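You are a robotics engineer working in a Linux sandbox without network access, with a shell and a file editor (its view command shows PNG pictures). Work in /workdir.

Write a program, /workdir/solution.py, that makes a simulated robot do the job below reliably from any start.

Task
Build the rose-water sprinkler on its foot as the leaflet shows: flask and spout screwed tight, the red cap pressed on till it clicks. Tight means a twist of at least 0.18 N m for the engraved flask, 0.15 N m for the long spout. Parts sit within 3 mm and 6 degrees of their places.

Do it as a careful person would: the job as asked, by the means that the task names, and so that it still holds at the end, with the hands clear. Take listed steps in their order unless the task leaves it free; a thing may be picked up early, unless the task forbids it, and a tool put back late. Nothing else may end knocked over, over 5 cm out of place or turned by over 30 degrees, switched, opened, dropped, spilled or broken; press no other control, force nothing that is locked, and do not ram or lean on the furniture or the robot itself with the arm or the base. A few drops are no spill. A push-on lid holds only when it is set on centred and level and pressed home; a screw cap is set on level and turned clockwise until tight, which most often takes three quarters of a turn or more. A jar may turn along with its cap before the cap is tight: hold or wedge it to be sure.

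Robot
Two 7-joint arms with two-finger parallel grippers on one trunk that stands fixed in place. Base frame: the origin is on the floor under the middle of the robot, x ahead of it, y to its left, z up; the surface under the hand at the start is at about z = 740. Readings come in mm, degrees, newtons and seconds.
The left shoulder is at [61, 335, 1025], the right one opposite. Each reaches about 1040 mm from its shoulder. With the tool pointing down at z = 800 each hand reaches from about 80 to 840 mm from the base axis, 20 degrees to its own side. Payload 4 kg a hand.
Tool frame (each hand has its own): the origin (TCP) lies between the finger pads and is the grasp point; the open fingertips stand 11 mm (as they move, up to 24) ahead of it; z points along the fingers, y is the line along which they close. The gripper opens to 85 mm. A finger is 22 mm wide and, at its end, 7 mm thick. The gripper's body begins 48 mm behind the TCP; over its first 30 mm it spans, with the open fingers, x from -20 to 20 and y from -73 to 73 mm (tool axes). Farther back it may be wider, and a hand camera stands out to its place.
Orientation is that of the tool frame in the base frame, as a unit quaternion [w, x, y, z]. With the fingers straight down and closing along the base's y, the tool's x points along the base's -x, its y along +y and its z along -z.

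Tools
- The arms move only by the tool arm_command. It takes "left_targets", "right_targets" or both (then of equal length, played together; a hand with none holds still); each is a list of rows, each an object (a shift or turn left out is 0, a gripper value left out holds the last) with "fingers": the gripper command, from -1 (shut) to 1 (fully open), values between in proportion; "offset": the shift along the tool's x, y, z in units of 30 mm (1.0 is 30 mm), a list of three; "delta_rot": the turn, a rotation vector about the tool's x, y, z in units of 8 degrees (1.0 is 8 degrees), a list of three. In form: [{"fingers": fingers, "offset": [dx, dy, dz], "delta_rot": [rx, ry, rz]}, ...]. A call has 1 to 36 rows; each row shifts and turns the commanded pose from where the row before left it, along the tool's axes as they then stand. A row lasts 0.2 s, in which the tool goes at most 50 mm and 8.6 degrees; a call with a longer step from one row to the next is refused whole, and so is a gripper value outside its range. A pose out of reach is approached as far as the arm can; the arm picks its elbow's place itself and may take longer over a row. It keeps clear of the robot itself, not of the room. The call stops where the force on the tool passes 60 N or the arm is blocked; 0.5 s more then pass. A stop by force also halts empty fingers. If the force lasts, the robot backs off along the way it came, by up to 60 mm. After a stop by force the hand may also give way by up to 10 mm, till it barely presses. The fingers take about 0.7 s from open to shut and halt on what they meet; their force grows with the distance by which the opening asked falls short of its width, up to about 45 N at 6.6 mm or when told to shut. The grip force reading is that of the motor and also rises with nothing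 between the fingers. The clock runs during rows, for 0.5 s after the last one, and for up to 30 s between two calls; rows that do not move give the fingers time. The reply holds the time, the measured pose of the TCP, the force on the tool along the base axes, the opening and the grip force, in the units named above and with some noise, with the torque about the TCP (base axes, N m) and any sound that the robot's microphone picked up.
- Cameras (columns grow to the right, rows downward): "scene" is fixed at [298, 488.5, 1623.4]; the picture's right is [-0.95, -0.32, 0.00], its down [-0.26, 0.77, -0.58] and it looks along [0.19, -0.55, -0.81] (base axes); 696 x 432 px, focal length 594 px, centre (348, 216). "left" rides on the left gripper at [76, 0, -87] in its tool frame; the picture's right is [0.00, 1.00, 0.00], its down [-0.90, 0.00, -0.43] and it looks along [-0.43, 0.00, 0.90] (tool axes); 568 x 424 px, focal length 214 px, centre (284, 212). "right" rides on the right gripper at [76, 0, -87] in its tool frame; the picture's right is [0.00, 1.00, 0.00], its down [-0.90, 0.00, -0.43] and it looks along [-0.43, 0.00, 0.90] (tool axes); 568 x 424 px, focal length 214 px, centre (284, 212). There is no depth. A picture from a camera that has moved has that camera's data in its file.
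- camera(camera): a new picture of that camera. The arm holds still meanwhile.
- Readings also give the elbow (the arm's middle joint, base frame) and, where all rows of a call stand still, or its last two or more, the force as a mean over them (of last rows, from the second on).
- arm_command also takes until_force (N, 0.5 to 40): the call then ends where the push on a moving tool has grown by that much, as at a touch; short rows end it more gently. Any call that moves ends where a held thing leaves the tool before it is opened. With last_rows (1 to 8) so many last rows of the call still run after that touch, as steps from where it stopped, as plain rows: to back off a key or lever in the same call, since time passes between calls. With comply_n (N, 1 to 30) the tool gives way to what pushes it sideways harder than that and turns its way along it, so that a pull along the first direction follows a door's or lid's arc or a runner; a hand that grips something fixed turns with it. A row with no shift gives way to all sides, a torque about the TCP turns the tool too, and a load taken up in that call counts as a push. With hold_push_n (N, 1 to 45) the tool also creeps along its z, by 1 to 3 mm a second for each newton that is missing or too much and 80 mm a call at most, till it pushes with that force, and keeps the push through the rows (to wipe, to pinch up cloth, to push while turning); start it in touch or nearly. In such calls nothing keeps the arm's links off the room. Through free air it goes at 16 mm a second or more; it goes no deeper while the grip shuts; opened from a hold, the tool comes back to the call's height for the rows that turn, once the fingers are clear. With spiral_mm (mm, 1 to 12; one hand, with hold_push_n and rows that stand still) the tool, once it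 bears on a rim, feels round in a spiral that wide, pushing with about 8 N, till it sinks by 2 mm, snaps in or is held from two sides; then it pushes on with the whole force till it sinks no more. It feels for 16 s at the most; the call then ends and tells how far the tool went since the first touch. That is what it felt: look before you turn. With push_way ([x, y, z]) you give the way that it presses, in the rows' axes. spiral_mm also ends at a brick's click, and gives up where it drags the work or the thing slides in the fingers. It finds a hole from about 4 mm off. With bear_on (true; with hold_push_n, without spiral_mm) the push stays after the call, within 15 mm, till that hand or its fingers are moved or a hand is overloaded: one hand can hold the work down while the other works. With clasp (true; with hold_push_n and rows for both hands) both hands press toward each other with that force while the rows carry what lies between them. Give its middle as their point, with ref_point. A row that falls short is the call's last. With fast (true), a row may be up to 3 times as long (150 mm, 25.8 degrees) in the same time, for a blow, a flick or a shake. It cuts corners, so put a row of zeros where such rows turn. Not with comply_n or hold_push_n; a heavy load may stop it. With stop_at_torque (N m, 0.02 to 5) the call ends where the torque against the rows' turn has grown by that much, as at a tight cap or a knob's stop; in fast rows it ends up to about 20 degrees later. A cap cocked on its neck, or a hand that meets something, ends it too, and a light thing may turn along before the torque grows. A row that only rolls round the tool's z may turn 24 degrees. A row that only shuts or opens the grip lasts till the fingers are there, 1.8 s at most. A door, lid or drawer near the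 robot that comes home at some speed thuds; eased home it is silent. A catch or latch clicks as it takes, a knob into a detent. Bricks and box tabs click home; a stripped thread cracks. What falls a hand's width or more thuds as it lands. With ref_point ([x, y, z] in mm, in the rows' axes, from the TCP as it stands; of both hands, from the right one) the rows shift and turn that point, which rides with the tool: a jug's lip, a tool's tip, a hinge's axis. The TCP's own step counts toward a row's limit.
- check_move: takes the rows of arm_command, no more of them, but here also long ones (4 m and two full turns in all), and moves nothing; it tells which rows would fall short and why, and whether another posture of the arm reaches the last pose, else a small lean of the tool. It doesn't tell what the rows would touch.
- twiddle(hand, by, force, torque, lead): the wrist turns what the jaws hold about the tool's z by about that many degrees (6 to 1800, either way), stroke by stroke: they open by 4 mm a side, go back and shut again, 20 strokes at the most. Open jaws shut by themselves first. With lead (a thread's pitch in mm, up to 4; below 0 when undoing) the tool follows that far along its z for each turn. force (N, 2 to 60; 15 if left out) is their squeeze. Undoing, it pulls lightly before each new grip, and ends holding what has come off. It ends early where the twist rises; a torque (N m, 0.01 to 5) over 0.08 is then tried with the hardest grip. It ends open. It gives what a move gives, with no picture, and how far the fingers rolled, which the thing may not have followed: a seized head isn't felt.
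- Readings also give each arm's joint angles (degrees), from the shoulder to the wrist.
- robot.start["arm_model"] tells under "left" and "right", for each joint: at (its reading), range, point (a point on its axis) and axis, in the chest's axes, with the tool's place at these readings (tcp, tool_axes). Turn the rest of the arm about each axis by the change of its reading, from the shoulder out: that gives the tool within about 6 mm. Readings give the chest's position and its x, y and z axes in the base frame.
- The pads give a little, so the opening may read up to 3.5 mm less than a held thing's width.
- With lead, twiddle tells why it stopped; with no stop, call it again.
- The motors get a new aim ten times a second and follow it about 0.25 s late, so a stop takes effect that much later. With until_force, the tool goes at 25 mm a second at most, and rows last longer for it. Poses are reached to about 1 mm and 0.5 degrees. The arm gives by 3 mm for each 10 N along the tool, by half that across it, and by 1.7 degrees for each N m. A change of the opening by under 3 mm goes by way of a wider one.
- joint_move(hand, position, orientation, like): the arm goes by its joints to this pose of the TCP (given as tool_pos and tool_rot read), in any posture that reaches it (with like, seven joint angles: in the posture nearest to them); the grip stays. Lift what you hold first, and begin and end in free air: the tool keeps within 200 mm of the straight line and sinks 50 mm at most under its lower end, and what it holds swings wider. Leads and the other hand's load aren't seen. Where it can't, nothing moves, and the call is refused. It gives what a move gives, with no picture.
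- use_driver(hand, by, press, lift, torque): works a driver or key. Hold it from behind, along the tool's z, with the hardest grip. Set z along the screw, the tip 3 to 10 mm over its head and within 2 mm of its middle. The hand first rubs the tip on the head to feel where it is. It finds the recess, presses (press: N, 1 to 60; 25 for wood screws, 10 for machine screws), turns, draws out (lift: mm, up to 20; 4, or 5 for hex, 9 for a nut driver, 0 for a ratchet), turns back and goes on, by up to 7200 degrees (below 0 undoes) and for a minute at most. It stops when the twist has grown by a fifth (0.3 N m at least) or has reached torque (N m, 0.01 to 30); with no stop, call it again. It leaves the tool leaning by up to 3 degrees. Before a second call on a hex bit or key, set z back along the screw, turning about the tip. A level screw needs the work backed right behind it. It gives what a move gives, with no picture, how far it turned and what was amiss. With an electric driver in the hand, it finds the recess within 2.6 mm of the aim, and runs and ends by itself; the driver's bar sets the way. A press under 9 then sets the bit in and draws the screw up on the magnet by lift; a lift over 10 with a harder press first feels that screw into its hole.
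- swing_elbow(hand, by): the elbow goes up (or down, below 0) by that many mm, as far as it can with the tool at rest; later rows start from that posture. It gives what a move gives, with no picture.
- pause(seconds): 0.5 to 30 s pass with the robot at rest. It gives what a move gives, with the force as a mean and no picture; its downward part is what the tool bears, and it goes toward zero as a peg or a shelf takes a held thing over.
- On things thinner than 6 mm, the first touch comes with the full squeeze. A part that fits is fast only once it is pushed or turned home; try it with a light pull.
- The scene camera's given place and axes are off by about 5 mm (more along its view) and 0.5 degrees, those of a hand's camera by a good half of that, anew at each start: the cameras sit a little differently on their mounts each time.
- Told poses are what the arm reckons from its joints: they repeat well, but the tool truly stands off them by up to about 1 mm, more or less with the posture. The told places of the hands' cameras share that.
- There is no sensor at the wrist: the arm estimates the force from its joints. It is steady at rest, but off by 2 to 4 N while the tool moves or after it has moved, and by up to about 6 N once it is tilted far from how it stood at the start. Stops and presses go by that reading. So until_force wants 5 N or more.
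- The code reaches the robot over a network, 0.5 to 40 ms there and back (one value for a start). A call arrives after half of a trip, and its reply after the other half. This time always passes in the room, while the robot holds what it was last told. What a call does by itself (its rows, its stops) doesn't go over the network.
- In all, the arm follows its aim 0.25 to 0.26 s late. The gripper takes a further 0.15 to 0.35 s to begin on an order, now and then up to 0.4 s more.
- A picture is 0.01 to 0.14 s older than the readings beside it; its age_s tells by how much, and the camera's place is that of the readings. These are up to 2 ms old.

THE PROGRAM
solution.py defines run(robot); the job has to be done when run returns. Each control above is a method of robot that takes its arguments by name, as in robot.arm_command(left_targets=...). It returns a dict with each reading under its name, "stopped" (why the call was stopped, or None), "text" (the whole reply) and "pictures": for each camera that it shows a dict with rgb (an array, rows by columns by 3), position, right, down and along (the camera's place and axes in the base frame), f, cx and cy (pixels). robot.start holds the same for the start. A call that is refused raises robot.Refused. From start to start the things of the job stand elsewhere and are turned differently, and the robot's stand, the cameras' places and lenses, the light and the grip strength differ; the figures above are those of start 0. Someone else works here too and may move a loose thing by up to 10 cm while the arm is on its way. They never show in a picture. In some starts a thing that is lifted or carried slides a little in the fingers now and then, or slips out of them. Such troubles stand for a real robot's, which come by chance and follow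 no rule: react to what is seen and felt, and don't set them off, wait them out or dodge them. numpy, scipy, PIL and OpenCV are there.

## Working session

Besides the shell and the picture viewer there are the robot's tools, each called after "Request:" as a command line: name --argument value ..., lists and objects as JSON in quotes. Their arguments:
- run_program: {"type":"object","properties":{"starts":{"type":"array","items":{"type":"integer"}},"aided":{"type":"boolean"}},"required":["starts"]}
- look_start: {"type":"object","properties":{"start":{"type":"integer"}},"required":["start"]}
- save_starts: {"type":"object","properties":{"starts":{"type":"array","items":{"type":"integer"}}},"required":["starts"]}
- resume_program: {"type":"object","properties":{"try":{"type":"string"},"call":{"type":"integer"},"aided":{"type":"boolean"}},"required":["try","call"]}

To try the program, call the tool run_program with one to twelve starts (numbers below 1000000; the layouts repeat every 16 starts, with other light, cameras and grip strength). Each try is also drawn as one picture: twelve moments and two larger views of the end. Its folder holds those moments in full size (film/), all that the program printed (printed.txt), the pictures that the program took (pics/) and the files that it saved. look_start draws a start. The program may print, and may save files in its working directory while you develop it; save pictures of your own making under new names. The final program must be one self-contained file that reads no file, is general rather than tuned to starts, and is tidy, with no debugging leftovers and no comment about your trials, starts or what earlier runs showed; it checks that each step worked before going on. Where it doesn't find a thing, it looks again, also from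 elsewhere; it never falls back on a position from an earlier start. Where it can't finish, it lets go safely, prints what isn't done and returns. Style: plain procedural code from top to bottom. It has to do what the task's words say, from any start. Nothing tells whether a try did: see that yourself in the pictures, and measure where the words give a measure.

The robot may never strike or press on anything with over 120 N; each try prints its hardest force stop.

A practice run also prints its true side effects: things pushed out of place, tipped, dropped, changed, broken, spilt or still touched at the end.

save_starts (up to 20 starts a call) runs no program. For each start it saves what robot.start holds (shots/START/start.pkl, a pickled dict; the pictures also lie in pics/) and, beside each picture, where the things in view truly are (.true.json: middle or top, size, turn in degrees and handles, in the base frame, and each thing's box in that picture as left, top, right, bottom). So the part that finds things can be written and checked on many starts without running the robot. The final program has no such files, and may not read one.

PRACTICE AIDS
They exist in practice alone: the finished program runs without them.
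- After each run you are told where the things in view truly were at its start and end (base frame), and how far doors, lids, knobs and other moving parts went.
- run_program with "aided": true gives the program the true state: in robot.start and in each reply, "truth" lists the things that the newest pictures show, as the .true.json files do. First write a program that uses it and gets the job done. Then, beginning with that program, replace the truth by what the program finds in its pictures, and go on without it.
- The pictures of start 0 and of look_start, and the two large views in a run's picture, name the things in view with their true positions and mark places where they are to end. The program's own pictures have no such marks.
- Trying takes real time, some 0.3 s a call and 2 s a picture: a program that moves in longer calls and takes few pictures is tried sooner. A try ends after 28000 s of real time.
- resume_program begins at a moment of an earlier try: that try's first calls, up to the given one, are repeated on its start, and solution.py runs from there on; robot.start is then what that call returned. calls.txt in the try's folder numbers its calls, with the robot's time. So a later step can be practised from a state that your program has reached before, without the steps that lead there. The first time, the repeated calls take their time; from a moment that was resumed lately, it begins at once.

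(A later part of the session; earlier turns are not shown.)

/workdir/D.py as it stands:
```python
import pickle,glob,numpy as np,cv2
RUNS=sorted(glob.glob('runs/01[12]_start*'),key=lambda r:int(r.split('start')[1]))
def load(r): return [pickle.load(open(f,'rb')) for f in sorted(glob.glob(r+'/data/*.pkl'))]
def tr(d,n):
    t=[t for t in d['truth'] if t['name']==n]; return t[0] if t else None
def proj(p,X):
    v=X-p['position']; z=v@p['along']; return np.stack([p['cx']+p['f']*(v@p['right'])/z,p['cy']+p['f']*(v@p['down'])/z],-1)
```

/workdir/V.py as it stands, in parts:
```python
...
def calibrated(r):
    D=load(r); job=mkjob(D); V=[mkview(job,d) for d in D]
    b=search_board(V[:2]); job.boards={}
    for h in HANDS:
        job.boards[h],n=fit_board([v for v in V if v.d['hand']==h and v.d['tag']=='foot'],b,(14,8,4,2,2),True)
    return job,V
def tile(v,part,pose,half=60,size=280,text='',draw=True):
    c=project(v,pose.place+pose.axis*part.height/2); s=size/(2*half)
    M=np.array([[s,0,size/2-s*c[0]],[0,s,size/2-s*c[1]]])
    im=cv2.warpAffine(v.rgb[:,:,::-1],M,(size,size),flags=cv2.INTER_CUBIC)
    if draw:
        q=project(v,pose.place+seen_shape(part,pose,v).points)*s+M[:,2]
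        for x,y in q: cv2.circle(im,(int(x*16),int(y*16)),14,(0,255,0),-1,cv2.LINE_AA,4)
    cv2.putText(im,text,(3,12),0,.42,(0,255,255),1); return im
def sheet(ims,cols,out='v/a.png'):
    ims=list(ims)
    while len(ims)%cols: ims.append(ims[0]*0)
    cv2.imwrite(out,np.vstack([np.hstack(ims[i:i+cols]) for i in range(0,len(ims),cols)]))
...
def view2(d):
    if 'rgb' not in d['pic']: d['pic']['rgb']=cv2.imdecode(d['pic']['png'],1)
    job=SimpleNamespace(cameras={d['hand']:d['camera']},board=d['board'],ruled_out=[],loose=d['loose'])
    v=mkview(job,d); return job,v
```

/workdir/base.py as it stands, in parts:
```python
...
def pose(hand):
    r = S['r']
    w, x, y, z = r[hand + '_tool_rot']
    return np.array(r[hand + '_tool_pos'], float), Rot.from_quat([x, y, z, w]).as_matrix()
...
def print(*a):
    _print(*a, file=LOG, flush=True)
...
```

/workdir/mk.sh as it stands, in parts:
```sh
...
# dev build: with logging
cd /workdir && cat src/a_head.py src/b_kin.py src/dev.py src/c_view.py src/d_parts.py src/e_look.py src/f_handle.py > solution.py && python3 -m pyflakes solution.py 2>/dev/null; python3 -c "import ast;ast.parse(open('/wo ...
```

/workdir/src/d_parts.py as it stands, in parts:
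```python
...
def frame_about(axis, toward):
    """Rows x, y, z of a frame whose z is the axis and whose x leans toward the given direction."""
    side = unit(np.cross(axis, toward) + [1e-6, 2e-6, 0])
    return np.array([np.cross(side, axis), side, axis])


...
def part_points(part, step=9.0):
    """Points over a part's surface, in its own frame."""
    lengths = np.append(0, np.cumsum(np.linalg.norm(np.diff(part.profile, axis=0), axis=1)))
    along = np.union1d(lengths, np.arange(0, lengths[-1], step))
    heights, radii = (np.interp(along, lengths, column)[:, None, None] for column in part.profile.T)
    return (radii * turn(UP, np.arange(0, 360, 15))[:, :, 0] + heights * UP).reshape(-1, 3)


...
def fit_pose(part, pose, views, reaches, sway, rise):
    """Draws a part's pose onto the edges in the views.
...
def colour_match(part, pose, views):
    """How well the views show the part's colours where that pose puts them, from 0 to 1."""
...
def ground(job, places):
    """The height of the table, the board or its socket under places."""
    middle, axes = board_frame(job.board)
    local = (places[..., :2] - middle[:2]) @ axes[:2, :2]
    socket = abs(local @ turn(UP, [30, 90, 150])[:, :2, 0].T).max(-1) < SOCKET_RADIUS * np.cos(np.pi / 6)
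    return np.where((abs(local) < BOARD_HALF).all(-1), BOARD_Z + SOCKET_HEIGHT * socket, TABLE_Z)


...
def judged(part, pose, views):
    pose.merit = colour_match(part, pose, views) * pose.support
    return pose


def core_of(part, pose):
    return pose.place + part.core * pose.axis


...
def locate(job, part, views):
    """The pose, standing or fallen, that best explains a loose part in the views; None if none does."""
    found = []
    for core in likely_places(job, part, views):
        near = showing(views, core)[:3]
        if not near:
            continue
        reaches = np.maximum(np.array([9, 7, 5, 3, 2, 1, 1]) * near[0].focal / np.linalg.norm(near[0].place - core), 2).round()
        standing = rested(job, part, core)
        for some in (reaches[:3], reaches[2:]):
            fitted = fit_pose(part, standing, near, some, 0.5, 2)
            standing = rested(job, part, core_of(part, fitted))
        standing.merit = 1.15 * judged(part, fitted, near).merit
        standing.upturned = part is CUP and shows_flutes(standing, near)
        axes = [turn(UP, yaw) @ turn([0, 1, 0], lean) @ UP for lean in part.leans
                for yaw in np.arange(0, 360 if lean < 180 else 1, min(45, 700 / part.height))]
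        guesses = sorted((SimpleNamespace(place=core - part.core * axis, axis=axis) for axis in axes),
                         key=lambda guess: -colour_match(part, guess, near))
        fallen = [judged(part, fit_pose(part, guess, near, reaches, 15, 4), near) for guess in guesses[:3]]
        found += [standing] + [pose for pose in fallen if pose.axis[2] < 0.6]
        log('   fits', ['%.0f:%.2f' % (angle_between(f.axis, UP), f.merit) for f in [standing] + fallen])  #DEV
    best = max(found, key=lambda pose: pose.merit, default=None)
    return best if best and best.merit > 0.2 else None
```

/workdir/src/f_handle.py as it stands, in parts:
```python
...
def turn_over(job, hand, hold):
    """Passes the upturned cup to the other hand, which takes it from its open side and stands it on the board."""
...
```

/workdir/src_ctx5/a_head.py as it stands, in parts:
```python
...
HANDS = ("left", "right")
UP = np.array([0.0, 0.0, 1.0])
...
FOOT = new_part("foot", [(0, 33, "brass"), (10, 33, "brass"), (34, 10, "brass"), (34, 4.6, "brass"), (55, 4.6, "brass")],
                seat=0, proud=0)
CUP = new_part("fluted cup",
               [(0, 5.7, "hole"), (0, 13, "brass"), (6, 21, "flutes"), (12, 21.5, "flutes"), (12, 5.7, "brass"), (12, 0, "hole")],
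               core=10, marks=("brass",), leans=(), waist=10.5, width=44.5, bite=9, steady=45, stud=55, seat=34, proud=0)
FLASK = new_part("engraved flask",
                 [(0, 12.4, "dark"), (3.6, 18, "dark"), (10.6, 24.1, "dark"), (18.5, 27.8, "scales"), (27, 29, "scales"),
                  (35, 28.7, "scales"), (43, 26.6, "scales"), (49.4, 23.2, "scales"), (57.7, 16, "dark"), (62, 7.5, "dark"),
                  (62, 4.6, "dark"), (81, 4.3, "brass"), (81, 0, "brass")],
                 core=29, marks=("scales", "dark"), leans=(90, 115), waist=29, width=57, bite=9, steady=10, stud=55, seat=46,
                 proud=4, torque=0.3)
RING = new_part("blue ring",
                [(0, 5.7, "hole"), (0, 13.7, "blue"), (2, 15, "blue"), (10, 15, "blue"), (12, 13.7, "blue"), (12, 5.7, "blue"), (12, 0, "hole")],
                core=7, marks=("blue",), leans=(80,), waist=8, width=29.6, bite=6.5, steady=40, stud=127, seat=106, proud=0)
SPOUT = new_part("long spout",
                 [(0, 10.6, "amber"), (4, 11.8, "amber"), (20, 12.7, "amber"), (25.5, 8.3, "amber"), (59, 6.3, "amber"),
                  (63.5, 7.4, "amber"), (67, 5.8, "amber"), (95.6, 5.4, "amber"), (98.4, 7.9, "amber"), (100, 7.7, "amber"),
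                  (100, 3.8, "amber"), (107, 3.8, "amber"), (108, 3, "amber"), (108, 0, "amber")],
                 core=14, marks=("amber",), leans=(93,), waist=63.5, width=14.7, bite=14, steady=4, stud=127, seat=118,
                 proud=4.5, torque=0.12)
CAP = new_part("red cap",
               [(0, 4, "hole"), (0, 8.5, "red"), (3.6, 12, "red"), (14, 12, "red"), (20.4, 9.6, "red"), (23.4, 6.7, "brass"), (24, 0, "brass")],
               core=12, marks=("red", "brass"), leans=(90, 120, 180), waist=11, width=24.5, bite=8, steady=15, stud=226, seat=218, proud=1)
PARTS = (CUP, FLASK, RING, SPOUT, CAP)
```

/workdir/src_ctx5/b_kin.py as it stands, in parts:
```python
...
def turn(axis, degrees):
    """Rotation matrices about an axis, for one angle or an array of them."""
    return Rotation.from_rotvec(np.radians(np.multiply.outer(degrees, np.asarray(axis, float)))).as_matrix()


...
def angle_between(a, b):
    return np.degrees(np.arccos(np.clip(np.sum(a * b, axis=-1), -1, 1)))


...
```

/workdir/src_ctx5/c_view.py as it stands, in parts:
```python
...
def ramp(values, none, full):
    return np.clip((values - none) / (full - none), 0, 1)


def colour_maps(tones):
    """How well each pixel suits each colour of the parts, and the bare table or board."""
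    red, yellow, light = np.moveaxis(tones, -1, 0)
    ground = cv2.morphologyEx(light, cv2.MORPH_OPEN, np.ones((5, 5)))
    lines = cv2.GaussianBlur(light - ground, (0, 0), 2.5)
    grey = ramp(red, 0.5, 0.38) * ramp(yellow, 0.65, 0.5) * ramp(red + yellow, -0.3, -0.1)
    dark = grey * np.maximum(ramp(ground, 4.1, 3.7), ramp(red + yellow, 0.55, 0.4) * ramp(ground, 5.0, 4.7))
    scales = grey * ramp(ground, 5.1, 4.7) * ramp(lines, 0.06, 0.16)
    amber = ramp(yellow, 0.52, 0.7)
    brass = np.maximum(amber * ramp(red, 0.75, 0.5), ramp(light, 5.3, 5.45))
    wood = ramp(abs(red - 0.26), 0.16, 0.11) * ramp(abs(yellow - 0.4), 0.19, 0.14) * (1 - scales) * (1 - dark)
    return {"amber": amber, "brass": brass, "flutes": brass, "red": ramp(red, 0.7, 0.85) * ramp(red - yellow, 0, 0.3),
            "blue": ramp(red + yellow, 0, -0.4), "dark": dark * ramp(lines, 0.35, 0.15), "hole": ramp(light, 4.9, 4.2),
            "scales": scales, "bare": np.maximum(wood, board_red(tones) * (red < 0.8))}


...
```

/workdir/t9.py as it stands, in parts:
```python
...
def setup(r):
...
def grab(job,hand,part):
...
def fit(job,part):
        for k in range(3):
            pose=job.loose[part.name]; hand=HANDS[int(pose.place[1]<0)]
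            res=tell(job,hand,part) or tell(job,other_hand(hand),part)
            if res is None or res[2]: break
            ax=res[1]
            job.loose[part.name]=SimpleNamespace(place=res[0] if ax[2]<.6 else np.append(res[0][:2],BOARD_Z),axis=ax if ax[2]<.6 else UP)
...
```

View /workdir/v/a.png

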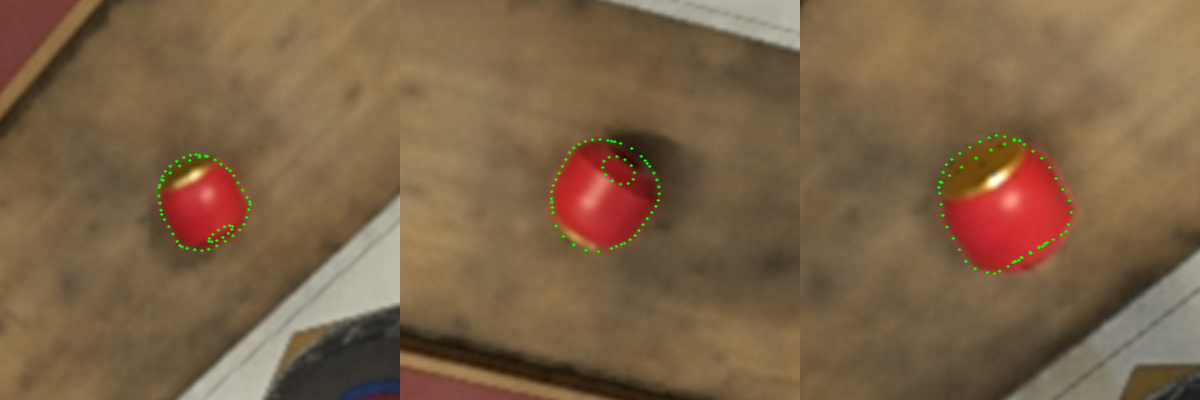

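```bash
cd /workdir && cat > t22.py <<'EOF'
exec(open('V.py').read())
log=lambda *a:None
def capsets():
    S=[]
    for r in ['runs/011_start18','runs/012_start20','runs/012_start27','runs/012_start16']:
        job,V=calibrated(r); vs=[v for v in V if v.d['tag']=='red cap']; job.board=job.boards[vs[0].d['hand']]
        t=[t for t in vs[0].d['truth'] if t['name']=='red cap'][0]
        S+=[(r[-2:]+'a',job,vs[:2],t),(r[-2:]+'b',job,vs[1:],t)]
    for r in sorted(glob.glob('runs/01[3-9]_start*')+glob.glob('runs/02*_start*')):
        pics=[];k=0
        for l in open(r+'/log.txt'):
            if l.startswith('pic'): pics.append(int(l.split()[1]))
            if l.startswith('close red cap 2') and 'TRUE' in l and not l.strip().endswith('tilt 0'):
                k+=1
                if k>6: break
                ds=[pickle.load(open(r+'/data/%03d.pkl'%n,'rb')) for n in pics[-2:]]
                jv=[view2(d) for d in ds]; t=tr(ds[-1],'red cap')
                if t: S.append((r[-2:]+':%d'%pics[-1],jv[1][0],[v for _,v in jv],t))
    return S
if __name__=='__main__':
    ims=[]
    for name,job,vs,t in capsets():
        L=[]; log=lambda *a:L.append(a)
        p=locate(job,CAP,vs)
        print(name,'true',t['centre'],t['tilt'],'yaw+90',(t['yaw']+90)%360,'| est',core_of(CAP,p),'%.0f az %.0f m %.2f'%(angle_between(p.axis,UP),np.degrees(np.arctan2(p.axis[1],p.axis[0]))%360,p.merit),[a[1] for a in L if 'fits' in a[0]][0])
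        ims+=[tile(v,CAP,p,32,200,name) for v in vs]
    sheet(ims[:40],8)
EOF
OMP_NUM_THREADS=1 python3 t22.py
```

```text
18a true [691.0, -115.0, 752.0] 90 yaw+90 163.0 | est [ 689.64 -116.29  752.01] 123 az 171 m 0.50 ['0:0.17', '123:0.50', '119:0.31', '88:0.49']
18b true [691.0, -115.0, 752.0] 90 yaw+90 163.0 | est [ 689.84 -116.2   751.62] 89 az 159 m 0.57 ['0:0.15', '122:0.44', '114:0.37', '89:0.57']
20a true [593.0, -88.0, 752.0] 90 yaw+90 182.0 | est [592.83 -86.82 751.74] 121 az 199 m 0.47 ['0:0.18', '117:0.44', '121:0.47', '119:0.30']
20b true [593.0, -88.0, 752.0] 90 yaw+90 182.0 | est [593.61 -85.9  750.88] 117 az 175 m 0.42 ['0:0.17', '117:0.42', '123:0.42', '121:0.33']
27a true [363.0, -391.0, 753.0] 90 yaw+90 32.0 | est [ 363.51 -391.22  751.98] 89 az 33 m 0.72 ['0:0.15', '120:0.41', '89:0.72', '120:0.33']
27b true [363.0, -391.0, 753.0] 90 yaw+90 32.0 | est [ 363.48 -391.28  751.98] 88 az 34 m 0.72 ['0:0.14', '88:0.72', '111:0.38', '89:0.37']
16a true [419.0, 45.0, 764.0] 0 yaw+90 322.0 | est [418.47  44.16 764.  ] 0 az 0 m 0.38 ['0:0.38', '120:0.10', '122:0.14', '121:0.06']
16b true [419.0, 45.0, 764.0] 0 yaw+90 322.0 | est [419.41  44.03 764.  ] 0 az 0 m 0.59 ['0:0.59', '123:0.11', '121:0.21', '126:0.14']
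34:48 true [691.0, -115.0, 752.0] 90 yaw+90 163.0 | est [ 694.42 -114.82  751.66] 120 az 147 m 0.33 ['0:0.23', '118:0.31', '120:0.33', '120:0.32']
34:50 true [691.0, -115.0, 752.0] 90 yaw+90 163.0 | est [ 692.15 -114.59  751.17] 120 az 173 m 0.39 ['0:0.22', '120:0.39', '121:0.37', '122:0.29']
52:42 true [593.0, -88.0, 752.0] 90 yaw+90 182.0 | est [594.27 -88.12 752.59] 119 az 178 m 0.40 ['0:0.18', '119:0.40', '119:0.25', '119:0.30']
59:42 true [363.0, -391.0, 753.0] 90 yaw+90 32.0 | est [ 362.7  -391.75  751.47] 120 az 56 m 0.37 ['0:0.15', '119:0.33', '121:0.27', '120:0.37']
59:45 true [352.0, -413.0, 752.0] 120 yaw+90 163.0 | est [ 352.61 -413.82  751.91] 122 az 206 m 0.75 ['0:0.26', '124:0.61', '121:0.48', '122:0.75']
59:47 true [352.0, -413.0, 752.0] 120 yaw+90 163.0 | est [ 353.74 -411.95  751.97] 122 az 88 m 0.43 ['0:0.25', '120:0.38', '122:0.43', '122:0.33']
59:50 true [309.0, -446.0, 753.0] 90 yaw+90 264.0 | est [ 309.66 -447.45  751.83] 89 az 85 m 0.81 ['0:0.13', '89:0.81', '117:0.51', '90:0.57']
59:52 true [309.0, -446.0, 753.0] 90 yaw+90 264.0 | est [ 308.89 -446.8   752.17] 89 az 86 m 0.69 ['0:0.19', '113:0.50', '89:0.69', '118:0.32']
59:55 true [306.0, -446.0, 753.0] 90 yaw+90 265.0 | est [ 305.41 -446.18  751.99] 89 az 86 m 0.68 ['0:0.17', '89:0.68', '89:0.41', '119:0.26']
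```

View /workdir/v/a.png

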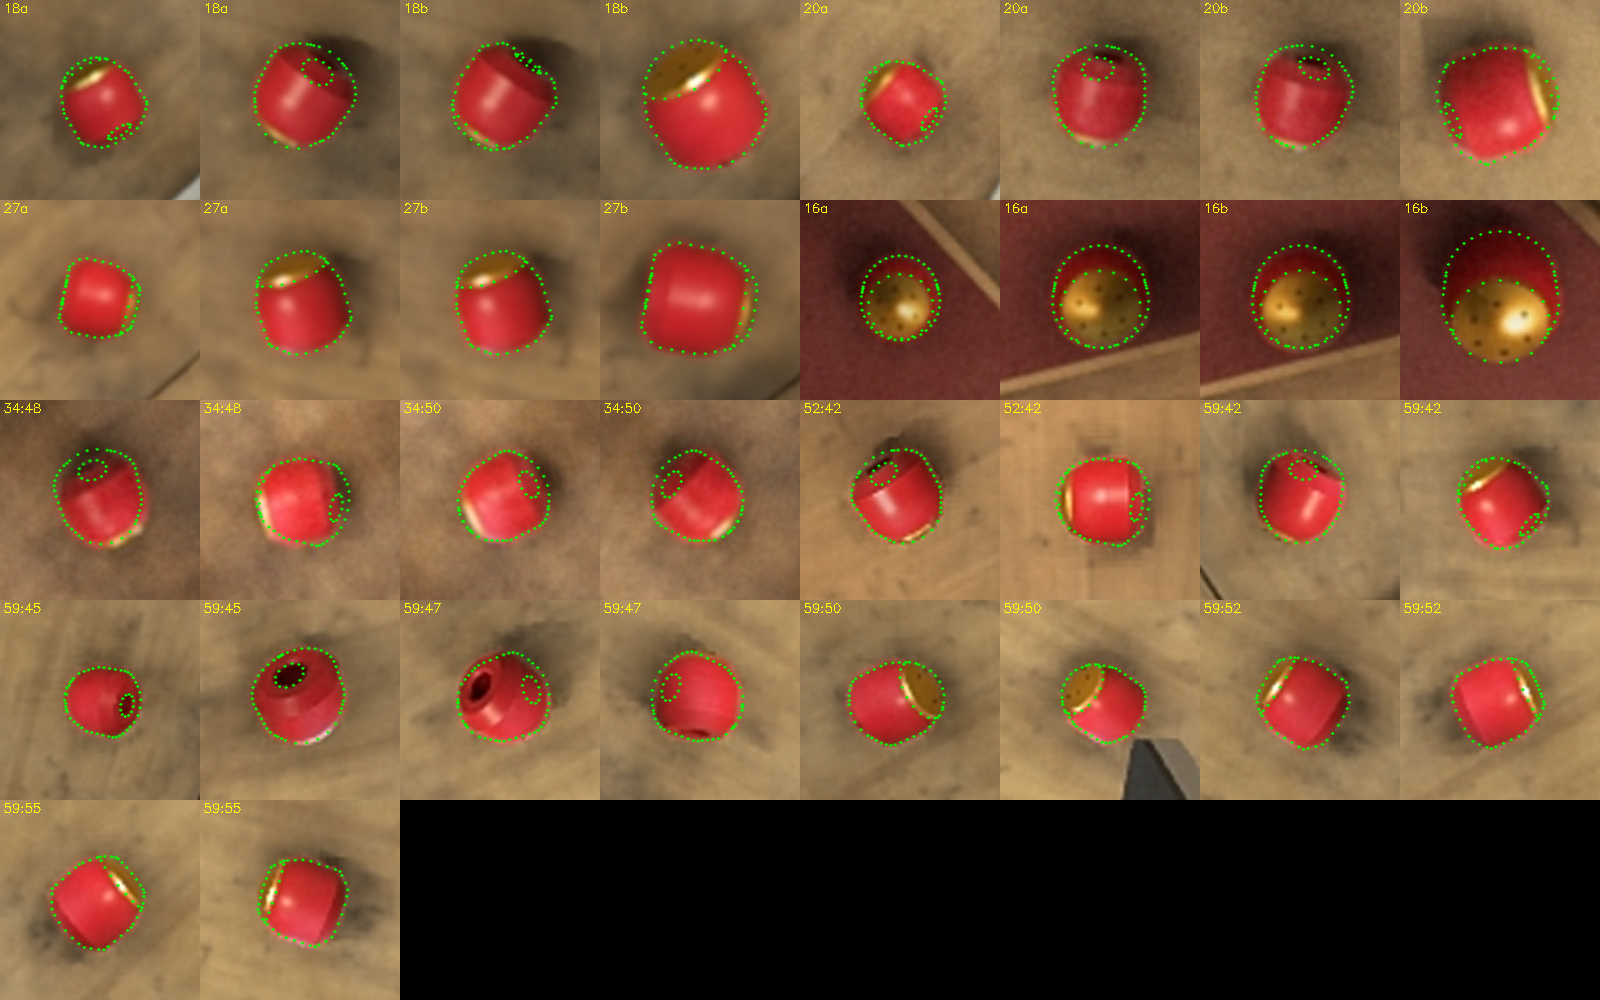

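```bash
cd /workdir && python3 - <<'EOF'
s=open('src/d_parts.py').read()
a=s.index("        axes = [turn(UP, yaw) @ turn([0, 1, 0], lean) @ UP for lean in part.leans"); b=s.index("    best = max(found, key")
s=s[:a]+'''        fits = [standing]
        for lean in part.leans * 2:
            middle = core_of(part, max(fits[1:], key=lambda pose: pose.merit)) if fits[1:] else core
            axes = turn(UP, np.arange(0, 360 if lean < 180 else 1, min(24, 700 / part.height))) @ turn([0, 1, 0], lean) @ UP
            guesses = sorted((SimpleNamespace(place=middle - part.core * axis, axis=axis) for axis in axes),
                             key=lambda guess: -colour_match(part, guess, near))
            fallen = [judged(part, fit_pose(part, guess, near, reaches, 15, 4), near) for guess in guesses[:2]]
            fits += [pose for pose in fallen if pose.axis[2] < 0.6]
        found += fits
        log('   fits', ['%.0f:%.2f' % (angle_between(f.axis, UP), f.merit) for f in fits])  #DEV
'''+s[b:]
open('src/d_parts.py','w').write(s)
EOF
time OMP_NUM_THREADS=1 python3 t22.py | cut -c1-260; cat t6.py
```

```text
18a true [691.0, -115.0, 752.0] 90 yaw+90 163.0 | est [ 689.78 -116.36  751.49] 88 az 164 m 0.57 ['0:0.17', '88:0.57', '89:0.44', '120:0.49', '119:0.31', '177:0.31', '88:0.56', '89:0.46', '120:0.49', '119:0.31', '177:0.31']
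18b true [691.0, -115.0, 752.0] 90 yaw+90 163.0 | est [ 689.94 -116.32  751.58] 89 az 163 m 0.59 ['0:0.15', '89:0.59', '88:0.56', '118:0.50', '115:0.33', '175:0.31', '89:0.58', '88:0.55', '118:0.50', '115:0.33', '175:0.31']
20a true [593.0, -88.0, 752.0] 90 yaw+90 182.0 | est [593.03 -86.79 751.35] 89 az 186 m 0.58 ['0:0.18', '89:0.58', '89:0.52', '117:0.37', '123:0.51', '179:0.35', '89:0.58', '89:0.53', '118:0.37', '123:0.51', '179:0.36']
20b true [593.0, -88.0, 752.0] 90 yaw+90 182.0 | est [593.04 -86.45 751.65] 89 az 185 m 0.58 ['0:0.17', '90:0.57', '89:0.58', '121:0.33', '118:0.43', '174:0.35', '90:0.56', '89:0.58', '121:0.33', '118:0.43', '174:0.35']
27a true [363.0, -391.0, 753.0] 90 yaw+90 32.0 | est [ 363.52 -391.24  752.01] 89 az 31 m 0.72 ['0:0.15', '89:0.72', '89:0.64', '121:0.38', '120:0.41', '177:0.37', '89:0.72', '89:0.64', '121:0.38', '120:0.41', '177:0.37']
27b true [363.0, -391.0, 753.0] 90 yaw+90 32.0 | est [ 363.49 -391.29  751.86] 88 az 32 m 0.71 ['0:0.14', '88:0.71', '88:0.67', '112:0.36', '110:0.39', '179:0.36', '88:0.71', '88:0.67', '111:0.36', '111:0.39', '179:0.36']
16a true [419.0, 45.0, 764.0] 0 yaw+90 322.0 | est [418.47  44.16 764.  ] 0 az 0 m 0.38 ['0:0.38', '89:0.10', '91:0.11', '120:0.06', '119:0.08', '179:0.06', '91:0.05', '90:0.08', '120:0.06', '119:0.08', '179:0.06']
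16b true [419.0, 45.0, 764.0] 0 yaw+90 322.0 | est [419.41  44.03 764.  ] 0 az 0 m 0.59 ['0:0.59', '88:0.13', '91:0.12', '120:0.13', '123:0.14', '177:0.15', '89:0.13', '88:0.17', '120:0.18', '125:0.14', '178:0.10']
34:48 true [691.0, -115.0, 752.0] 90 yaw+90 163.0 | est [ 692.74 -114.91  751.42] 88 az 166 m 0.41 ['0:0.23', '88:0.41', '89:0.30', '119:0.40', '119:0.33', '178:0.34', '88:0.41', '90:0.35', '119:0.40', '119:0.33', '178:0.34']
34:50 true [691.0, -115.0, 752.0] 90 yaw+90 163.0 | est [ 692.53 -114.74  751.32] 86 az 166 m 0.48 ['0:0.22', '86:0.48', '86:0.40', '120:0.41', '121:0.37', '179:0.28', '86:0.48', '86:0.41', '120:0.42', '121:0.37', '179:0.28']
52:42 true [593.0, -88.0, 752.0] 90 yaw+90 182.0 | est [594.56 -88.37 753.12] 90 az 186 m 0.53 ['0:0.18', '88:0.50', '90:0.53', '119:0.25', '121:0.39', '176:0.32', '90:0.53', '88:0.51', '121:0.40', '120:0.25', '176:0.32']
59:42 true [363.0, -391.0, 753.0] 90 yaw+90 32.0 | est [ 363.24 -391.66  751.75] 89 az 31 m 0.59 ['0:0.15', '89:0.58', '89:0.53', '121:0.32', '119:0.26', '177:0.35', '89:0.59', '89:0.53', '121:0.32', '119:0.27', '177:0.35']
59:45 true [352.0, -413.0, 752.0] 120 yaw+90 163.0 | est [ 352.62 -414.    751.72] 124 az 210 m 0.76 ['0:0.26', '90:0.40', '90:0.39', '121:0.54', '124:0.76', '175:0.52', '93:0.48', '90:0.39', '124:0.76', '121:0.54', '175:0.52']
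59:47 true [352.0, -413.0, 752.0] 120 yaw+90 163.0 | est [ 353.84 -412.1   751.83] 120 az 95 m 0.42 ['0:0.25', '91:0.41', '93:0.35', '120:0.37', '120:0.42', '178:0.39', '91:0.41', '93:0.36', '120:0.42', '120:0.37', '178:0.39']
59:50 true [309.0, -446.0, 753.0] 90 yaw+90 264.0 | est [ 309.64 -447.46  751.82] 89 az 83 m 0.81 ['0:0.13', '89:0.81', '89:0.79', '119:0.48', '118:0.49', '178:0.32', '89:0.81', '89:0.80', '119:0.48', '118:0.49', '178:0.32']
59:52 true [309.0, -446.0, 753.0] 90 yaw+90 264.0 | est [ 308.84 -446.79  752.11] 88 az 88 m 0.68 ['0:0.19', '88:0.68', '89:0.66', '115:0.45', '118:0.44', '176:0.33', '89:0.66', '88:0.68', '115:0.45', '118:0.44', '176:0.33']
59:55 true [306.0, -446.0, 753.0] 90 yaw+90 265.0 | est [ 305.42 -446.23  751.76] 89 az 88 m 0.66 ['0:0.17', '89:0.61', '89:0.65', '117:0.43', '119:0.25', '179:0.32', '88:0.61', '89:0.66', '117:0.43', '119:0.26', '179:0.32']
exec(open('V.py').read())
import time
L=[]
log=lambda *a: L.append(' '.join(str(x) for x in a))
for r in RUNS[int(sys.argv[1])::2]:
    job,V=calibrated(r); job.board=job.boards['right']; s=r[-2:]
    for part in PARTS:
        close=[v for v in V if v.d['tag']==part.name][:2]
        for kind,vs in (('S',V[2:8]),('C',close)):
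            t=[tr(v.d,part.name) for v in vs]; t=[x for x in t if x]
            L.clear(); t0=time.time(); p=locate(job,part,vs); dt=time.time()-t0
            if not t: s+=f" {kind}?"+('none' if p is None else '%.2f'%p.merit); continue
            moved=abs(np.array(t[0]['centre'])-t[-1]['centre']).max()>2; t=t[-1]
            if p is None: s+=f" {kind} NONE"; bad=True
            else:
                e=np.linalg.norm((p.place+p.axis*part.height/2-t['centre'])[:2]); a=angle_between(p.axis,UP)-t['tilt']
                s+=f" {part.name.split()[1][:3] if kind=='S' else ''} {e:.0f}/{a:.0f}/{p.merit:.2f}"; bad=e>6 or abs(a)>8
            if bad: print('BAD',r[-2:],kind,part.name,t['centre'],t['tilt'],'moved' if moved else '','%.1fs'%dt,'\n'+'\n'.join(L))
        s+=' |'
    print(s,flush=True)
real	0m14.716s
user	0m13.927s
sys	0m0.816s
```

```bash
cd /workdir && python3 - <<'EOF'
s=open('src/d_parts.py').read()
a=s.index("        fits = [standing]"); b=s.index("    best = max(found, key")
s=s[:a]+'''        found.append(standing)
        for lean in part.leans:
            axes = turn(UP, np.arange(0, 360 if lean < 180 else 1, min(20, 700 / part.height))) @ turn([0, 1, 0], lean) @ UP
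            guesses = sorted((SimpleNamespace(place=core - part.core * axis, axis=axis) for axis in axes),
                             key=lambda guess: -colour_match(part, guess, near))
            fallen = [judged(part, fit_pose(part, guess, near, reaches, 15, 4), near) for guess in guesses[:3]]
            found += [pose for pose in fallen if pose.axis[2] < 0.6]
        log('   fits', ['%.0f:%.2f' % (angle_between(f.axis, UP), f.merit) for f in found[-8:]])  #DEV
'''+s[b:]
open('src/d_parts.py','w').write(s)
s=open('src/c_view.py').read()
s=s.replace('''"scales": scales, "bare"''','''"black": ramp(light, 3.9, 3.4), "scales": scales, "bare"''')
open('src/c_view.py','w').write(s)
s=open('src/a_head.py').read()
s=s.replace('''[(0, 4, "hole"), (0, 8.5, "red")''','''[(0, 4, "black"), (0, 8.5, "red")''')
open('src/a_head.py','w').write(s)
EOF
time OMP_NUM_THREADS=1 python3 t22.py | cut -c1-230
```

```text
18a true [691.0, -115.0, 752.0] 90 yaw+90 163.0 | est [ 689.76 -116.28  751.41] 88 az 162 m 0.55 ['0:0.17', '88:0.55', '90:0.39', '88:0.47', '118:0.38', '123:0.39', '118:0.24', '177:0.26']
18b true [691.0, -115.0, 752.0] 90 yaw+90 163.0 | est [ 689.92 -116.29  751.57] 89 az 162 m 0.58 ['0:0.15', '89:0.58', '87:0.49', '90:0.52', '116:0.43', '122:0.38', '118:0.27', '175:0.27']
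20a true [593.0, -88.0, 752.0] 90 yaw+90 182.0 | est [593.04 -86.69 751.43] 89 az 182 m 0.57 ['0:0.18', '89:0.57', '90:0.48', '90:0.39', '117:0.39', '122:0.41', '119:0.29', '179:0.29']
20b true [593.0, -88.0, 752.0] 90 yaw+90 182.0 | est [593.09 -86.38 751.74] 89 az 182 m 0.57 ['0:0.17', '89:0.57', '90:0.47', '89:0.52', '117:0.36', '122:0.35', '121:0.24', '174:0.31']
27a true [363.0, -391.0, 753.0] 90 yaw+90 32.0 | est [ 363.51 -391.26  751.99] 89 az 30 m 0.70 ['0:0.15', '89:0.69', '89:0.70', '88:0.40', '121:0.37', '121:0.37', '121:0.30', '177:0.32']
27b true [363.0, -391.0, 753.0] 90 yaw+90 32.0 | est [ 363.42 -391.22  752.05] 88 az 35 m 0.71 ['0:0.14', '88:0.71', '88:0.67', '89:0.51', '114:0.35', '110:0.37', '122:0.36', '179:0.30']
16a true [419.0, 45.0, 764.0] 0 yaw+90 322.0 | est [418.47  44.16 764.  ] 0 az 0 m 0.38 ['0:0.38', '91:0.09', '91:0.10', '90:0.04', '121:0.08', '125:0.05', '119:0.09', '177:0.05']
16b true [419.0, 45.0, 764.0] 0 yaw+90 322.0 | est [419.41  44.03 764.  ] 0 az 0 m 0.59 ['0:0.59', '89:0.14', '90:0.10', '92:0.18', '125:0.09', '126:0.10', '120:0.12', '178:0.10']
34:48 true [691.0, -115.0, 752.0] 90 yaw+90 163.0 | est [ 692.39 -114.57  751.28] 84 az 161 m 0.42 ['0:0.23', '84:0.42', '89:0.26', '88:0.38', '121:0.24', '117:0.23', '120:0.24', '179:0.27']
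34:50 true [691.0, -115.0, 752.0] 90 yaw+90 163.0 | est [ 692.43 -114.59  751.45] 85 az 162 m 0.47 ['0:0.22', '85:0.47', '91:0.23', '85:0.44', '120:0.27', '119:0.28', '111:0.33', '179:0.23']
52:42 true [593.0, -88.0, 752.0] 90 yaw+90 182.0 | est [594.23 -88.18 752.54] 89 az 181 m 0.52 ['0:0.18', '91:0.41', '89:0.52', '88:0.39', '120:0.34', '120:0.28', '122:0.35', '176:0.29']
59:42 true [363.0, -391.0, 753.0] 90 yaw+90 32.0 | est [ 363.2  -391.68  751.8 ] 89 az 36 m 0.55 ['0:0.15', '89:0.55', '88:0.54', '88:0.33', '119:0.38', '119:0.32', '120:0.30', '177:0.31']
59:45 true [352.0, -413.0, 752.0] 120 yaw+90 163.0 | est [ 352.56 -413.75  752.02] 122 az 203 m 0.69 ['0:0.26', '93:0.34', '94:0.45', '90:0.36', '124:0.68', '122:0.69', '121:0.44', '178:0.41']
59:47 true [352.0, -413.0, 752.0] 120 yaw+90 163.0 | est [ 352.63 -413.22  752.41] 121 az 187 m 0.48 ['0:0.25', '90:0.32', '92:0.34', '91:0.38', '122:0.34', '121:0.31', '121:0.48', '178:0.35']
59:50 true [309.0, -446.0, 753.0] 90 yaw+90 264.0 | est [ 309.66 -447.45  751.83] 89 az 84 m 0.82 ['0:0.13', '89:0.82', '89:0.77', '89:0.64', '117:0.52', '119:0.45', '120:0.41', '178:0.27']
59:52 true [309.0, -446.0, 753.0] 90 yaw+90 264.0 | est [ 308.94 -446.78  752.19] 89 az 84 m 0.69 ['0:0.19', '89:0.69', '88:0.66', '89:0.46', '115:0.43', '116:0.37', '119:0.34', '176:0.30']
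59:55 true [306.0, -446.0, 753.0] 90 yaw+90 265.0 | est [ 305.42 -446.16  752.05] 89 az 84 m 0.67 ['0:0.17', '89:0.67', '89:0.62', '89:0.44', '118:0.37', '119:0.33', '118:0.40', '178:0.28']
real	0m12.308s
user	0m11.481s
sys	0m0.926s
```

```bash
cd /workdir && cat > t23.py <<'EOF'
exec(open('t9.py').read().split("if __name__")[0])
rng=np.random.default_rng(int(sys.argv[1]))
for r in RUNS[int(sys.argv[1])::5][:3]:
    job=setup(r); print(r); L=dict(job.loose)
    # turn over
    job.stack=[FOOT,CUP]; pose=job.loose[CUP.name]; hand=HANDS[int(pose.place[1]<0)]
    plan=grab(job,hand,CUP); lg=log; log=lambda *a:print('     ',*[str(x)[:60] for x in a]); t=time.time()
    turn_over(job,hand,plan[0].hold); log=lg; print('   over',job.robot.jump,job.robot.top,job.loose.get(CUP.name),time.time()-t)
    for part,lean in ((SPOUT,93),(SPOUT,93),(SPOUT,93),(FLASK,115),(RING,90),(CAP,120),(CAP,180)):
        k=[p.name for p in PARTS].index(part.name); job.stack=[FOOT,*PARTS[:k+1]]; job.loose={p.name:L[p.name] for p in PARTS[k:]}
        while True:
            core=np.append(job.board[:2]+rng.uniform([-170,-330],[170,330]),0)
            if np.linalg.norm(core[:2]-job.board[:2])>90: break
        ax=turn(UP,rng.uniform(0,360))@turn([0,1,0],lean)@UP
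        pts=(part_points(part,2)-part.core*UP)@frame_about(ax,UP+[1e-3,0,0])
        core[2]=(ground(job,core+pts)-pts[:,2]).max()
        job.loose[part.name]=SimpleNamespace(place=core-part.core*ax,axis=ax); print(' ',part.name,(core-np.append(job.board[:2],0)).round(),ax)
        fit(job,part)
EOF
export OMP_NUM_THREADS=1; (timeout 560 python3 t23.py 0 > v/t9_0.txt 2>&1 &) ; timeout 560 python3 t23.py 1 > v/t9_1.txt 2>&1; sleep 15; cat v/t9_0.txt v/t9_1.txt | grep -v "tilt   0" | grep -v travel| cut -c1-170
```

```text
runs/012_start16
      carry fluted cup way cost 1.6 top 882.0 to [400.   -73.41 882.  ]
      handed left 44.5 44.5 [0.0, 0.0, 0.0] [0.0, 0.0, 0.0]
      carry fluted cup way cost 1.3 top 881.9999999999997 to [ 445.35 -111.23  797.69]
      put down fluted cup namespace(place=array([ 445.35, -111.23,  730.  ]), axis=arr None 
   over 62.791567490734394 1020.0 namespace(place=array([ 445.35, -111.23,  730.  ]), axis=array([0., 0., 1.]), merit=0) 3.118767023086548
  long spout [  47. -152.  765.] [ 0.97  0.25 -0.05]
   long spout     right tilt  93 pitch 15 bite 6.3 aside  0 cost 6.1 | ok stack lean   0 pitch 78 at [515. -21. 905.] top 972 jump 7 jm 0  2.2s 1.0s
  long spout [-164.  207.  764.] [ 0.85 -0.52 -0.05]
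   long spout     left  tilt  93 pitch 39 bite 6.3 aside  5 cost 9.7 | ok stack lean   0 pitch 54 at [515. -21. 905.] top 975 jump 8 jm 0  2.2s 1.3s
  long spout [ 36. 151. 765.] [-0.96 -0.27 -0.05]
   long spout     left  tilt  93 pitch 15 bite 6.3 aside  0 cost 5.9 | ok stack lean   0 pitch 78 at [515. -21. 905.] top 972 jump 72 jm 0  2.1s 0.9s
  engraved flask [148. 208. 770.] [ 0.91  0.02 -0.42]
   engraved flask left  tilt 115 pitch  5 bite 9.0 aside  0 cost 2.0 | ok board lean 115 pitch  5 at [541. 163. 814.] top 812 jump 5 jm 0  2.5s 0.8s
   engraved flask left  tilt 115 pitch 61 bite 9.0 aside  0 cost 6.3 | ok board lean   0 pitch 54 at [495. 189. 771.] top 823 jump 5 jm 0  3.2s 1.0s
  blue ring [ 122. -308.  755.] [-0.13 -0.99  0.  ]
   blue ring      right tilt  90 pitch  0 bite 4.5 aside  0 cost 5.8 | ok board lean  40 pitch 50 at [ 446. -236.  781.] top 823 jump 3 jm 0  2.7s 1.3s
  red cap [-110.  240.  765.] [-0.84 -0.22 -0.5 ]
   red cap left NO PLAN [415.05 221.19 770.51] 119.99999999999999
   red cap right NO PLAN [415.05 221.19 770.51] 119.99999999999999
  red cap [-160. -248.  752.] [-0. -0. -1.]
   red cap right NO PLAN [ 354.91 -269.15  764.  ] 180.0
   red cap left NO PLAN [ 354.91 -269.15  764.  ] 180.0
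runs/012_start21
      carry fluted cup way cost 1.5 top 882.0 to [550.11  71.21 882.  ]
      handed right 44.5 44.5 [0.0, 0.0, 0.0] [0.0, 0.0, 0.0]
      carry fluted cup way cost 1.5 top 881.9999999999999 to [397.83 226.17 800.72]
      put down fluted cup namespace(place=array([392.97, 234.59, 730.76]), axis=array( None 
   over 57.16903522119752 1032.0 namespace(place=array([392.97, 234.59, 730.76]), axis=array([ 0.19, -0.33,  0.92]), merit=0) 2.8046629428863525
  long spout [ 50.  76. 765.] [-0.74  0.67 -0.05]
   long spout left NO PLAN [525.52 148.18 765.73] 92.99999999999999
   long spout right NO PLAN [525.52 148.18 765.73] 92.99999999999999
  long spout [169. 317. 753.] [-0.39 -0.92 -0.05]
   long spout     left  tilt  93 pitch 27 bite 6.3 aside  5 cost 10.2 | ok stack lean   0 pitch 66 at [465.  81. 905.] top 971 jump 7 jm 0  2.0s 0.8s
  long spout [ 51. 124. 765.] [-0.77  0.64 -0.05]
   long spout     left  tilt  93 pitch 15 bite 6.3 aside  0 cost 7.9 | ok stack lean   0 pitch 78 at [465.  81. 905.] top 972 jump 21 jm 0  1.8s 0.8s
  engraved flask [-124.  146.  781.] [-0.89 -0.14 -0.42]
   engraved flask left  tilt 115 pitch 11 bite 9.0 aside  0 cost 2.5 | ok board lean 115 pitch 11 at [458. 254. 815.] top 816 jump 2 jm 0  2.1s 0.6s
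   engraved flask left  tilt 115 pitch 49 bite 9.0 aside  0 cost 6.4 | ok board lean  10 pitch 56 at [534. 286. 775.] top 833 jump 5 jm 0  2.4s 1.0s
  blue ring [132. 286. 755.] [-0.63  0.78  0.  ]
   blue ring left NO PLAN [601.88 362.37 755.  ] 89.99999999999999
   blue ring right NO PLAN [601.88 362.37 755.  ] 89.99999999999999
  red cap [  24. -118.  765.] [-0.72 -0.48 -0.5 ]
   red cap right NO PLAN [498.01 -30.4  770.51] 119.99999999999999
   red cap left NO PLAN [498.01 -30.4  770.51] 119.99999999999999
  red cap [-55. -72. 764.] [ 0. -0. -1.]
   red cap left NO PLAN [409.96   9.83 776.  ] 179.99999914622634
   red cap right NO PLAN [409.96   9.83 776.  ] 179.99999914622634
runs/012_start28
      carry fluted cup way cost 1.9 top 887.518194580133 to [491.61  74.91 887.52]
      no way right [448.98 -16.53 882.  ]
      carry fluted cup way cost 1.3 top 887.5181945801369 to [633.45 144.   799.48]
      put down fluted cup namespace(place=array([636.21, 139.22, 730.  ]), axis=array( None 
   over 3.870397781834055 1020.0 namespace(place=array([636.21, 139.22, 730.  ]), axis=array([0., 0., 1.]), merit=0) 2.347822904586792
  long spout [-93.  81. 765.] [ 0.86  0.5  -0.05]
   long spout     left  tilt  93 pitch 39 bite 6.3 aside -5 cost 7.9 | ok stack lean   0 pitch 54 at [565. -70. 905.] top 975 jump 5 jm 0  1.9s 1.4s
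  long spout [113. 189. 765.] [ 0.07  1.   -0.05]
   long spout     left  tilt  93 pitch 33 bite 6.3 aside -5 cost 7.6 | ok stack lean   0 pitch 60 at [565. -70. 905.] top 973 jump 5 jm 0  1.9s 1.1s
  long spout [ 128. -291.  764.] [-0.51  0.86 -0.05]
   long spout     right tilt  93 pitch 39 bite 6.3 aside  5 cost 9.3 | ok stack lean   0 pitch 54 at [565. -70. 905.] top 975 jump 71 jm 0  2.0s 1.4s
  engraved flask [-119.  -33.  782.] [ 0.26 -0.87 -0.42]
   engraved flask right tilt 115 pitch 61 bite 9.0 aside  0 cost 6.9 | ok board lean   0 pitch 54 at [ 545. -280.  772.] top 823 jump 5 jm 0  2.8s 1.2s
  blue ring [ -92. -296.  755.] [-0.83  0.56  0.  ]
   blue ring      right tilt  90 pitch 24 bite 2.9 aside -5 cost 18.3 | ok board lean  90 pitch 24 at [ 498. -286.  787.] top 808 jump 1 jm 0  1.9s 0.6s
   blue ring      right tilt  90 pitch  0 bite 6.5 aside  0 cost 2.0 | ok board lean  40 pitch 50 at [ 497. -284.  781.] top 809 jump 3 jm 0  2.3s 0.8s
  red cap [-103. -270.  764.] [-0.76 -0.42 -0.5 ]
   red cap right NO PLAN [ 472.03 -335.6   770.23] 119.99999999999999
   red cap left NO PLAN [ 472.03 -335.6   770.23] 119.99999999999999
  red cap [-68. 114. 764.] [ 0.  0. -1.]
   red cap left NO PLAN [497.    42.99 776.  ] 180.0
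   red cap right NO PLAN [497.    42.99 776.  ] 180.0
runs/012_start17
      carry fluted cup way cost 2.8 top 890.0 to [480.   -26.59 882.  ]
      handed right 44.5 44.5 [0.0, 0.0, 0.0] [0.0, 0.0, 0.0]
      carry fluted cup way cost 3.6 top 904.5881072507556 to [346.59 -14.83 800.59]
      put down fluted cup namespace(place=array([341.73,  -6.41, 730.76]), axis=array( None 
   over 47.22224447364383 1056.9999999999995 namespace(place=array([341.73,  -6.41, 730.76]), axis=array([ 0.19, -0.33,  0.92]), merit=0) 3.7768940925598145
  long spout [  4. 297. 753.] [ 0.62  0.79 -0.05]
   long spout     left  tilt  93 pitch 15 bite 6.3 aside  0 cost 4.9 | ok stack lean   0 pitch 78 at [413.  81. 905.] top 972 jump 5 jm 0  2.2s 0.8s
  long spout [ 153. -124.  764.] [-0.88  0.46 -0.05]
   long spout     right tilt  93 pitch  3 bite 6.3 aside  0 cost 4.9 | ok stack lean   0 pitch 90 at [413.  81. 905.] top 969 jump 6 jm 0  2.3s 0.7s
  long spout [111. -60. 765.] [-0.95 -0.31 -0.05]
   long spout     left  tilt  93 pitch  3 bite 6.3 aside  5 cost 8.0 | ok stack lean   0 pitch 96 at [413.  81. 905.] top 962 jump 16 jm 0  2.3s 1.0s
  engraved flask [-161.  167.  770.] [-0.88 -0.22 -0.42]
   engraved flask left  tilt 115 pitch 23 bite 9.0 aside  0 cost 5.5 | ok board lean 115 pitch 23 at [447. 265. 814.] top 812 jump 3 jm 0  2.3s 0.7s
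   engraved flask left  tilt 115 pitch 61 bite 9.0 aside  0 cost 7.5 | ok board lean   0 pitch 54 at [443. 291. 772.] top 815 jump 17 jm 0  3.1s 1.0s
  blue ring [-58. 190. 767.] [-0.33  0.94  0.  ]
   blue ring      left  tilt  90 pitch  6 bite 6.5 aside  0 cost 5.7 | ok board lean  40 pitch 44 at [346. 293. 781.] top 809 jump 5 jm 0  2.6s 0.6s
  red cap [ -16. -242.  765.] [-0.71  0.5  -0.5 ]
   red cap right NO PLAN [ 406.05 -166.96  770.51] 119.99999999999999
   red cap left NO PLAN [ 406.05 -166.96  770.51] 119.99999999999999
  red cap [-101. -157.  764.] [ 0. -0. -1.]
   red cap right NO PLAN [312.51 -76.36 776.  ] 180.0
   red cap left NO PLAN [312.51 -76.36 776.  ] 180.0
runs/012_start22
      carry fluted cup way cost 0.9 top 882.0 to [489.89 -28.79 882.  ]
      handed right 44.5 44.5 [0.0, 0.0, 0.0] [0.0, 0.0, 0.0]
      carry fluted cup way cost 1.7 top 881.9999999999998 to [ 491.49 -164.94  800.44]
      put down fluted cup namespace(place=array([ 496.35, -156.52,  730.76]), axis=arr None 
   over 14.84162666711309 1020.0 namespace(place=array([ 496.35, -156.52,  730.76]), axis=array([-0.19, -0.33,  0.92]), merit=0) 2.6572201251983643
  long spout [163. 305. 753.] [-0.16 -0.99 -0.05]
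   long spout     left  tilt  93 pitch 15 bite 6.3 aside  0 cost 10.4 | ok stack lean   0 pitch 78 at [564. -70. 905.] top 972 jump 5 jm 0  2.0s 0.9s
  long spout [  14. -147.  765.] [ 0.53  0.85 -0.05]
   long spout     right tilt  93 pitch  9 bite 6.3 aside  0 cost 6.6 | ok stack lean   0 pitch 84 at [564. -70. 905.] top 970 jump 7 jm 0  1.9s 0.9s
  long spout [160.  11. 753.] [ 0.75  0.66 -0.05]
   long spout right NO PLAN [713.78 -68.53 753.73] 92.99999999999999
   long spout left NO PLAN [713.78 -68.53 753.73] 92.99999999999999
  engraved flask [ 42. 183. 782.] [-0.69 -0.59 -0.42]
   engraved flask left  tilt 115 pitch 49 bite 9.0 aside  0 cost 6.1 | ok board lean   0 pitch 66 at [634. 140. 772.] top 814 jump 26 jm 0  2.3s 0.8s
  blue ring [ 142. -304.  755.] [-0.98 -0.18  0.  ]
   blue ring right NO PLAN [ 713.21 -372.45  755.  ] 89.99999999999999
   blue ring left NO PLAN [ 713.21 -372.45  755.  ] 89.99999999999999
  red cap [ -14. -289.  753.] [-0.55 -0.67 -0.5 ]
   red cap right NO PLAN [ 557.17 -350.62  758.51] 119.99999999999999
   red cap left NO PLAN [ 557.17 -350.62  758.51] 119.99999999999999
  red cap [120.  61. 764.] [-0.  0. -1.]
   red cap right NO PLAN [684.33  -8.49 776.  ] 180.0
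   red cap left NO PLAN [684.33  -8.49 776.  ] 180.0
runs/012_start29
      carry fluted cup way cost 1.5 top 882.0 to [400.    26.59 882.  ]
      handed left 44.5 44.5 [0.0, 0.0, 0.0] [0.0, 0.0, 0.0]
      carry fluted cup way cost 2.1 top 881.9999999999998 to [392.35 139.27 797.12]
      put down fluted cup namespace(place=array([392.35, 139.27, 730.  ]), axis=array( None 
   over 27.73695796961252 1031.9999999999995 namespace(place=array([392.35, 139.27, 730.  ]), axis=array([0., 0., 1.]), merit=0) 2.895637273788452
  long spout [116.   6. 774.] [-1.   -0.07 -0.05]
   long spout     right tilt  93 pitch  3 bite 6.3 aside -5 cost 9.8 | ok stack lean   0 pitch 96 at [464. -70. 905.] top 962 jump 16 jm 0  2.0s 0.8s
  long spout [  86. -232.  765.] [ 0.42 -0.9  -0.05]
   long spout     right tilt  93 pitch  9 bite 6.3 aside  0 cost 5.7 | ok stack lean   0 pitch 84 at [464. -70. 905.] top 970 jump 4 jm 0  1.8s 0.6s
  long spout [ 62. 189. 765.] [ 0.36  0.93 -0.05]
   long spout     left  tilt  93 pitch 33 bite 6.3 aside -5 cost 7.3 | ok stack lean   0 pitch 60 at [464. -70. 905.] top 973 jump 5 jm 0  2.0s 0.9s
  engraved flask [ 103. -204.  782.] [ 0.79  0.44 -0.42]
   engraved flask right tilt 115 pitch 25 bite 9.0 aside  0 cost 5.9 | ok board lean 115 pitch 25 at [ 433. -258.  814.] top 852 jump 4 jm 0  2.4s 1.5s
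   engraved flask right tilt 115 pitch 55 bite 9.0 aside  0 cost 5.7 | ok board lean   5 pitch 55 at [ 396. -283.  773.] top 816 jump 5 jm 0  2.9s 1.1s
  blue ring [121. 238. 767.] [ 0.71 -0.7   0.  ]
   blue ring      left  tilt  90 pitch 18 bite 6.5 aside  0 cost 3.2 | ok board lean  40 pitch 32 at [536. 143. 781.] top 808 jump 6 jm 0  2.3s 0.6s
  red cap [ -10. -149.  765.] [ 0.87  0.04 -0.5 ]
   red cap        right tilt 120 pitch 42 bite 3.6 aside  0 cost 8.5 | ok board lean  15 pitch 63 at [ 398. -283.  774.] top 805 jump 5 jm 0  2.6s 0.6s
  red cap [ 50. 145. 764.] [ 0. -0. -1.]
   red cap left NO PLAN [513.7   75.02 776.  ] 180.0
   red cap right NO PLAN [513.7   75.02 776.  ] 180.0
```

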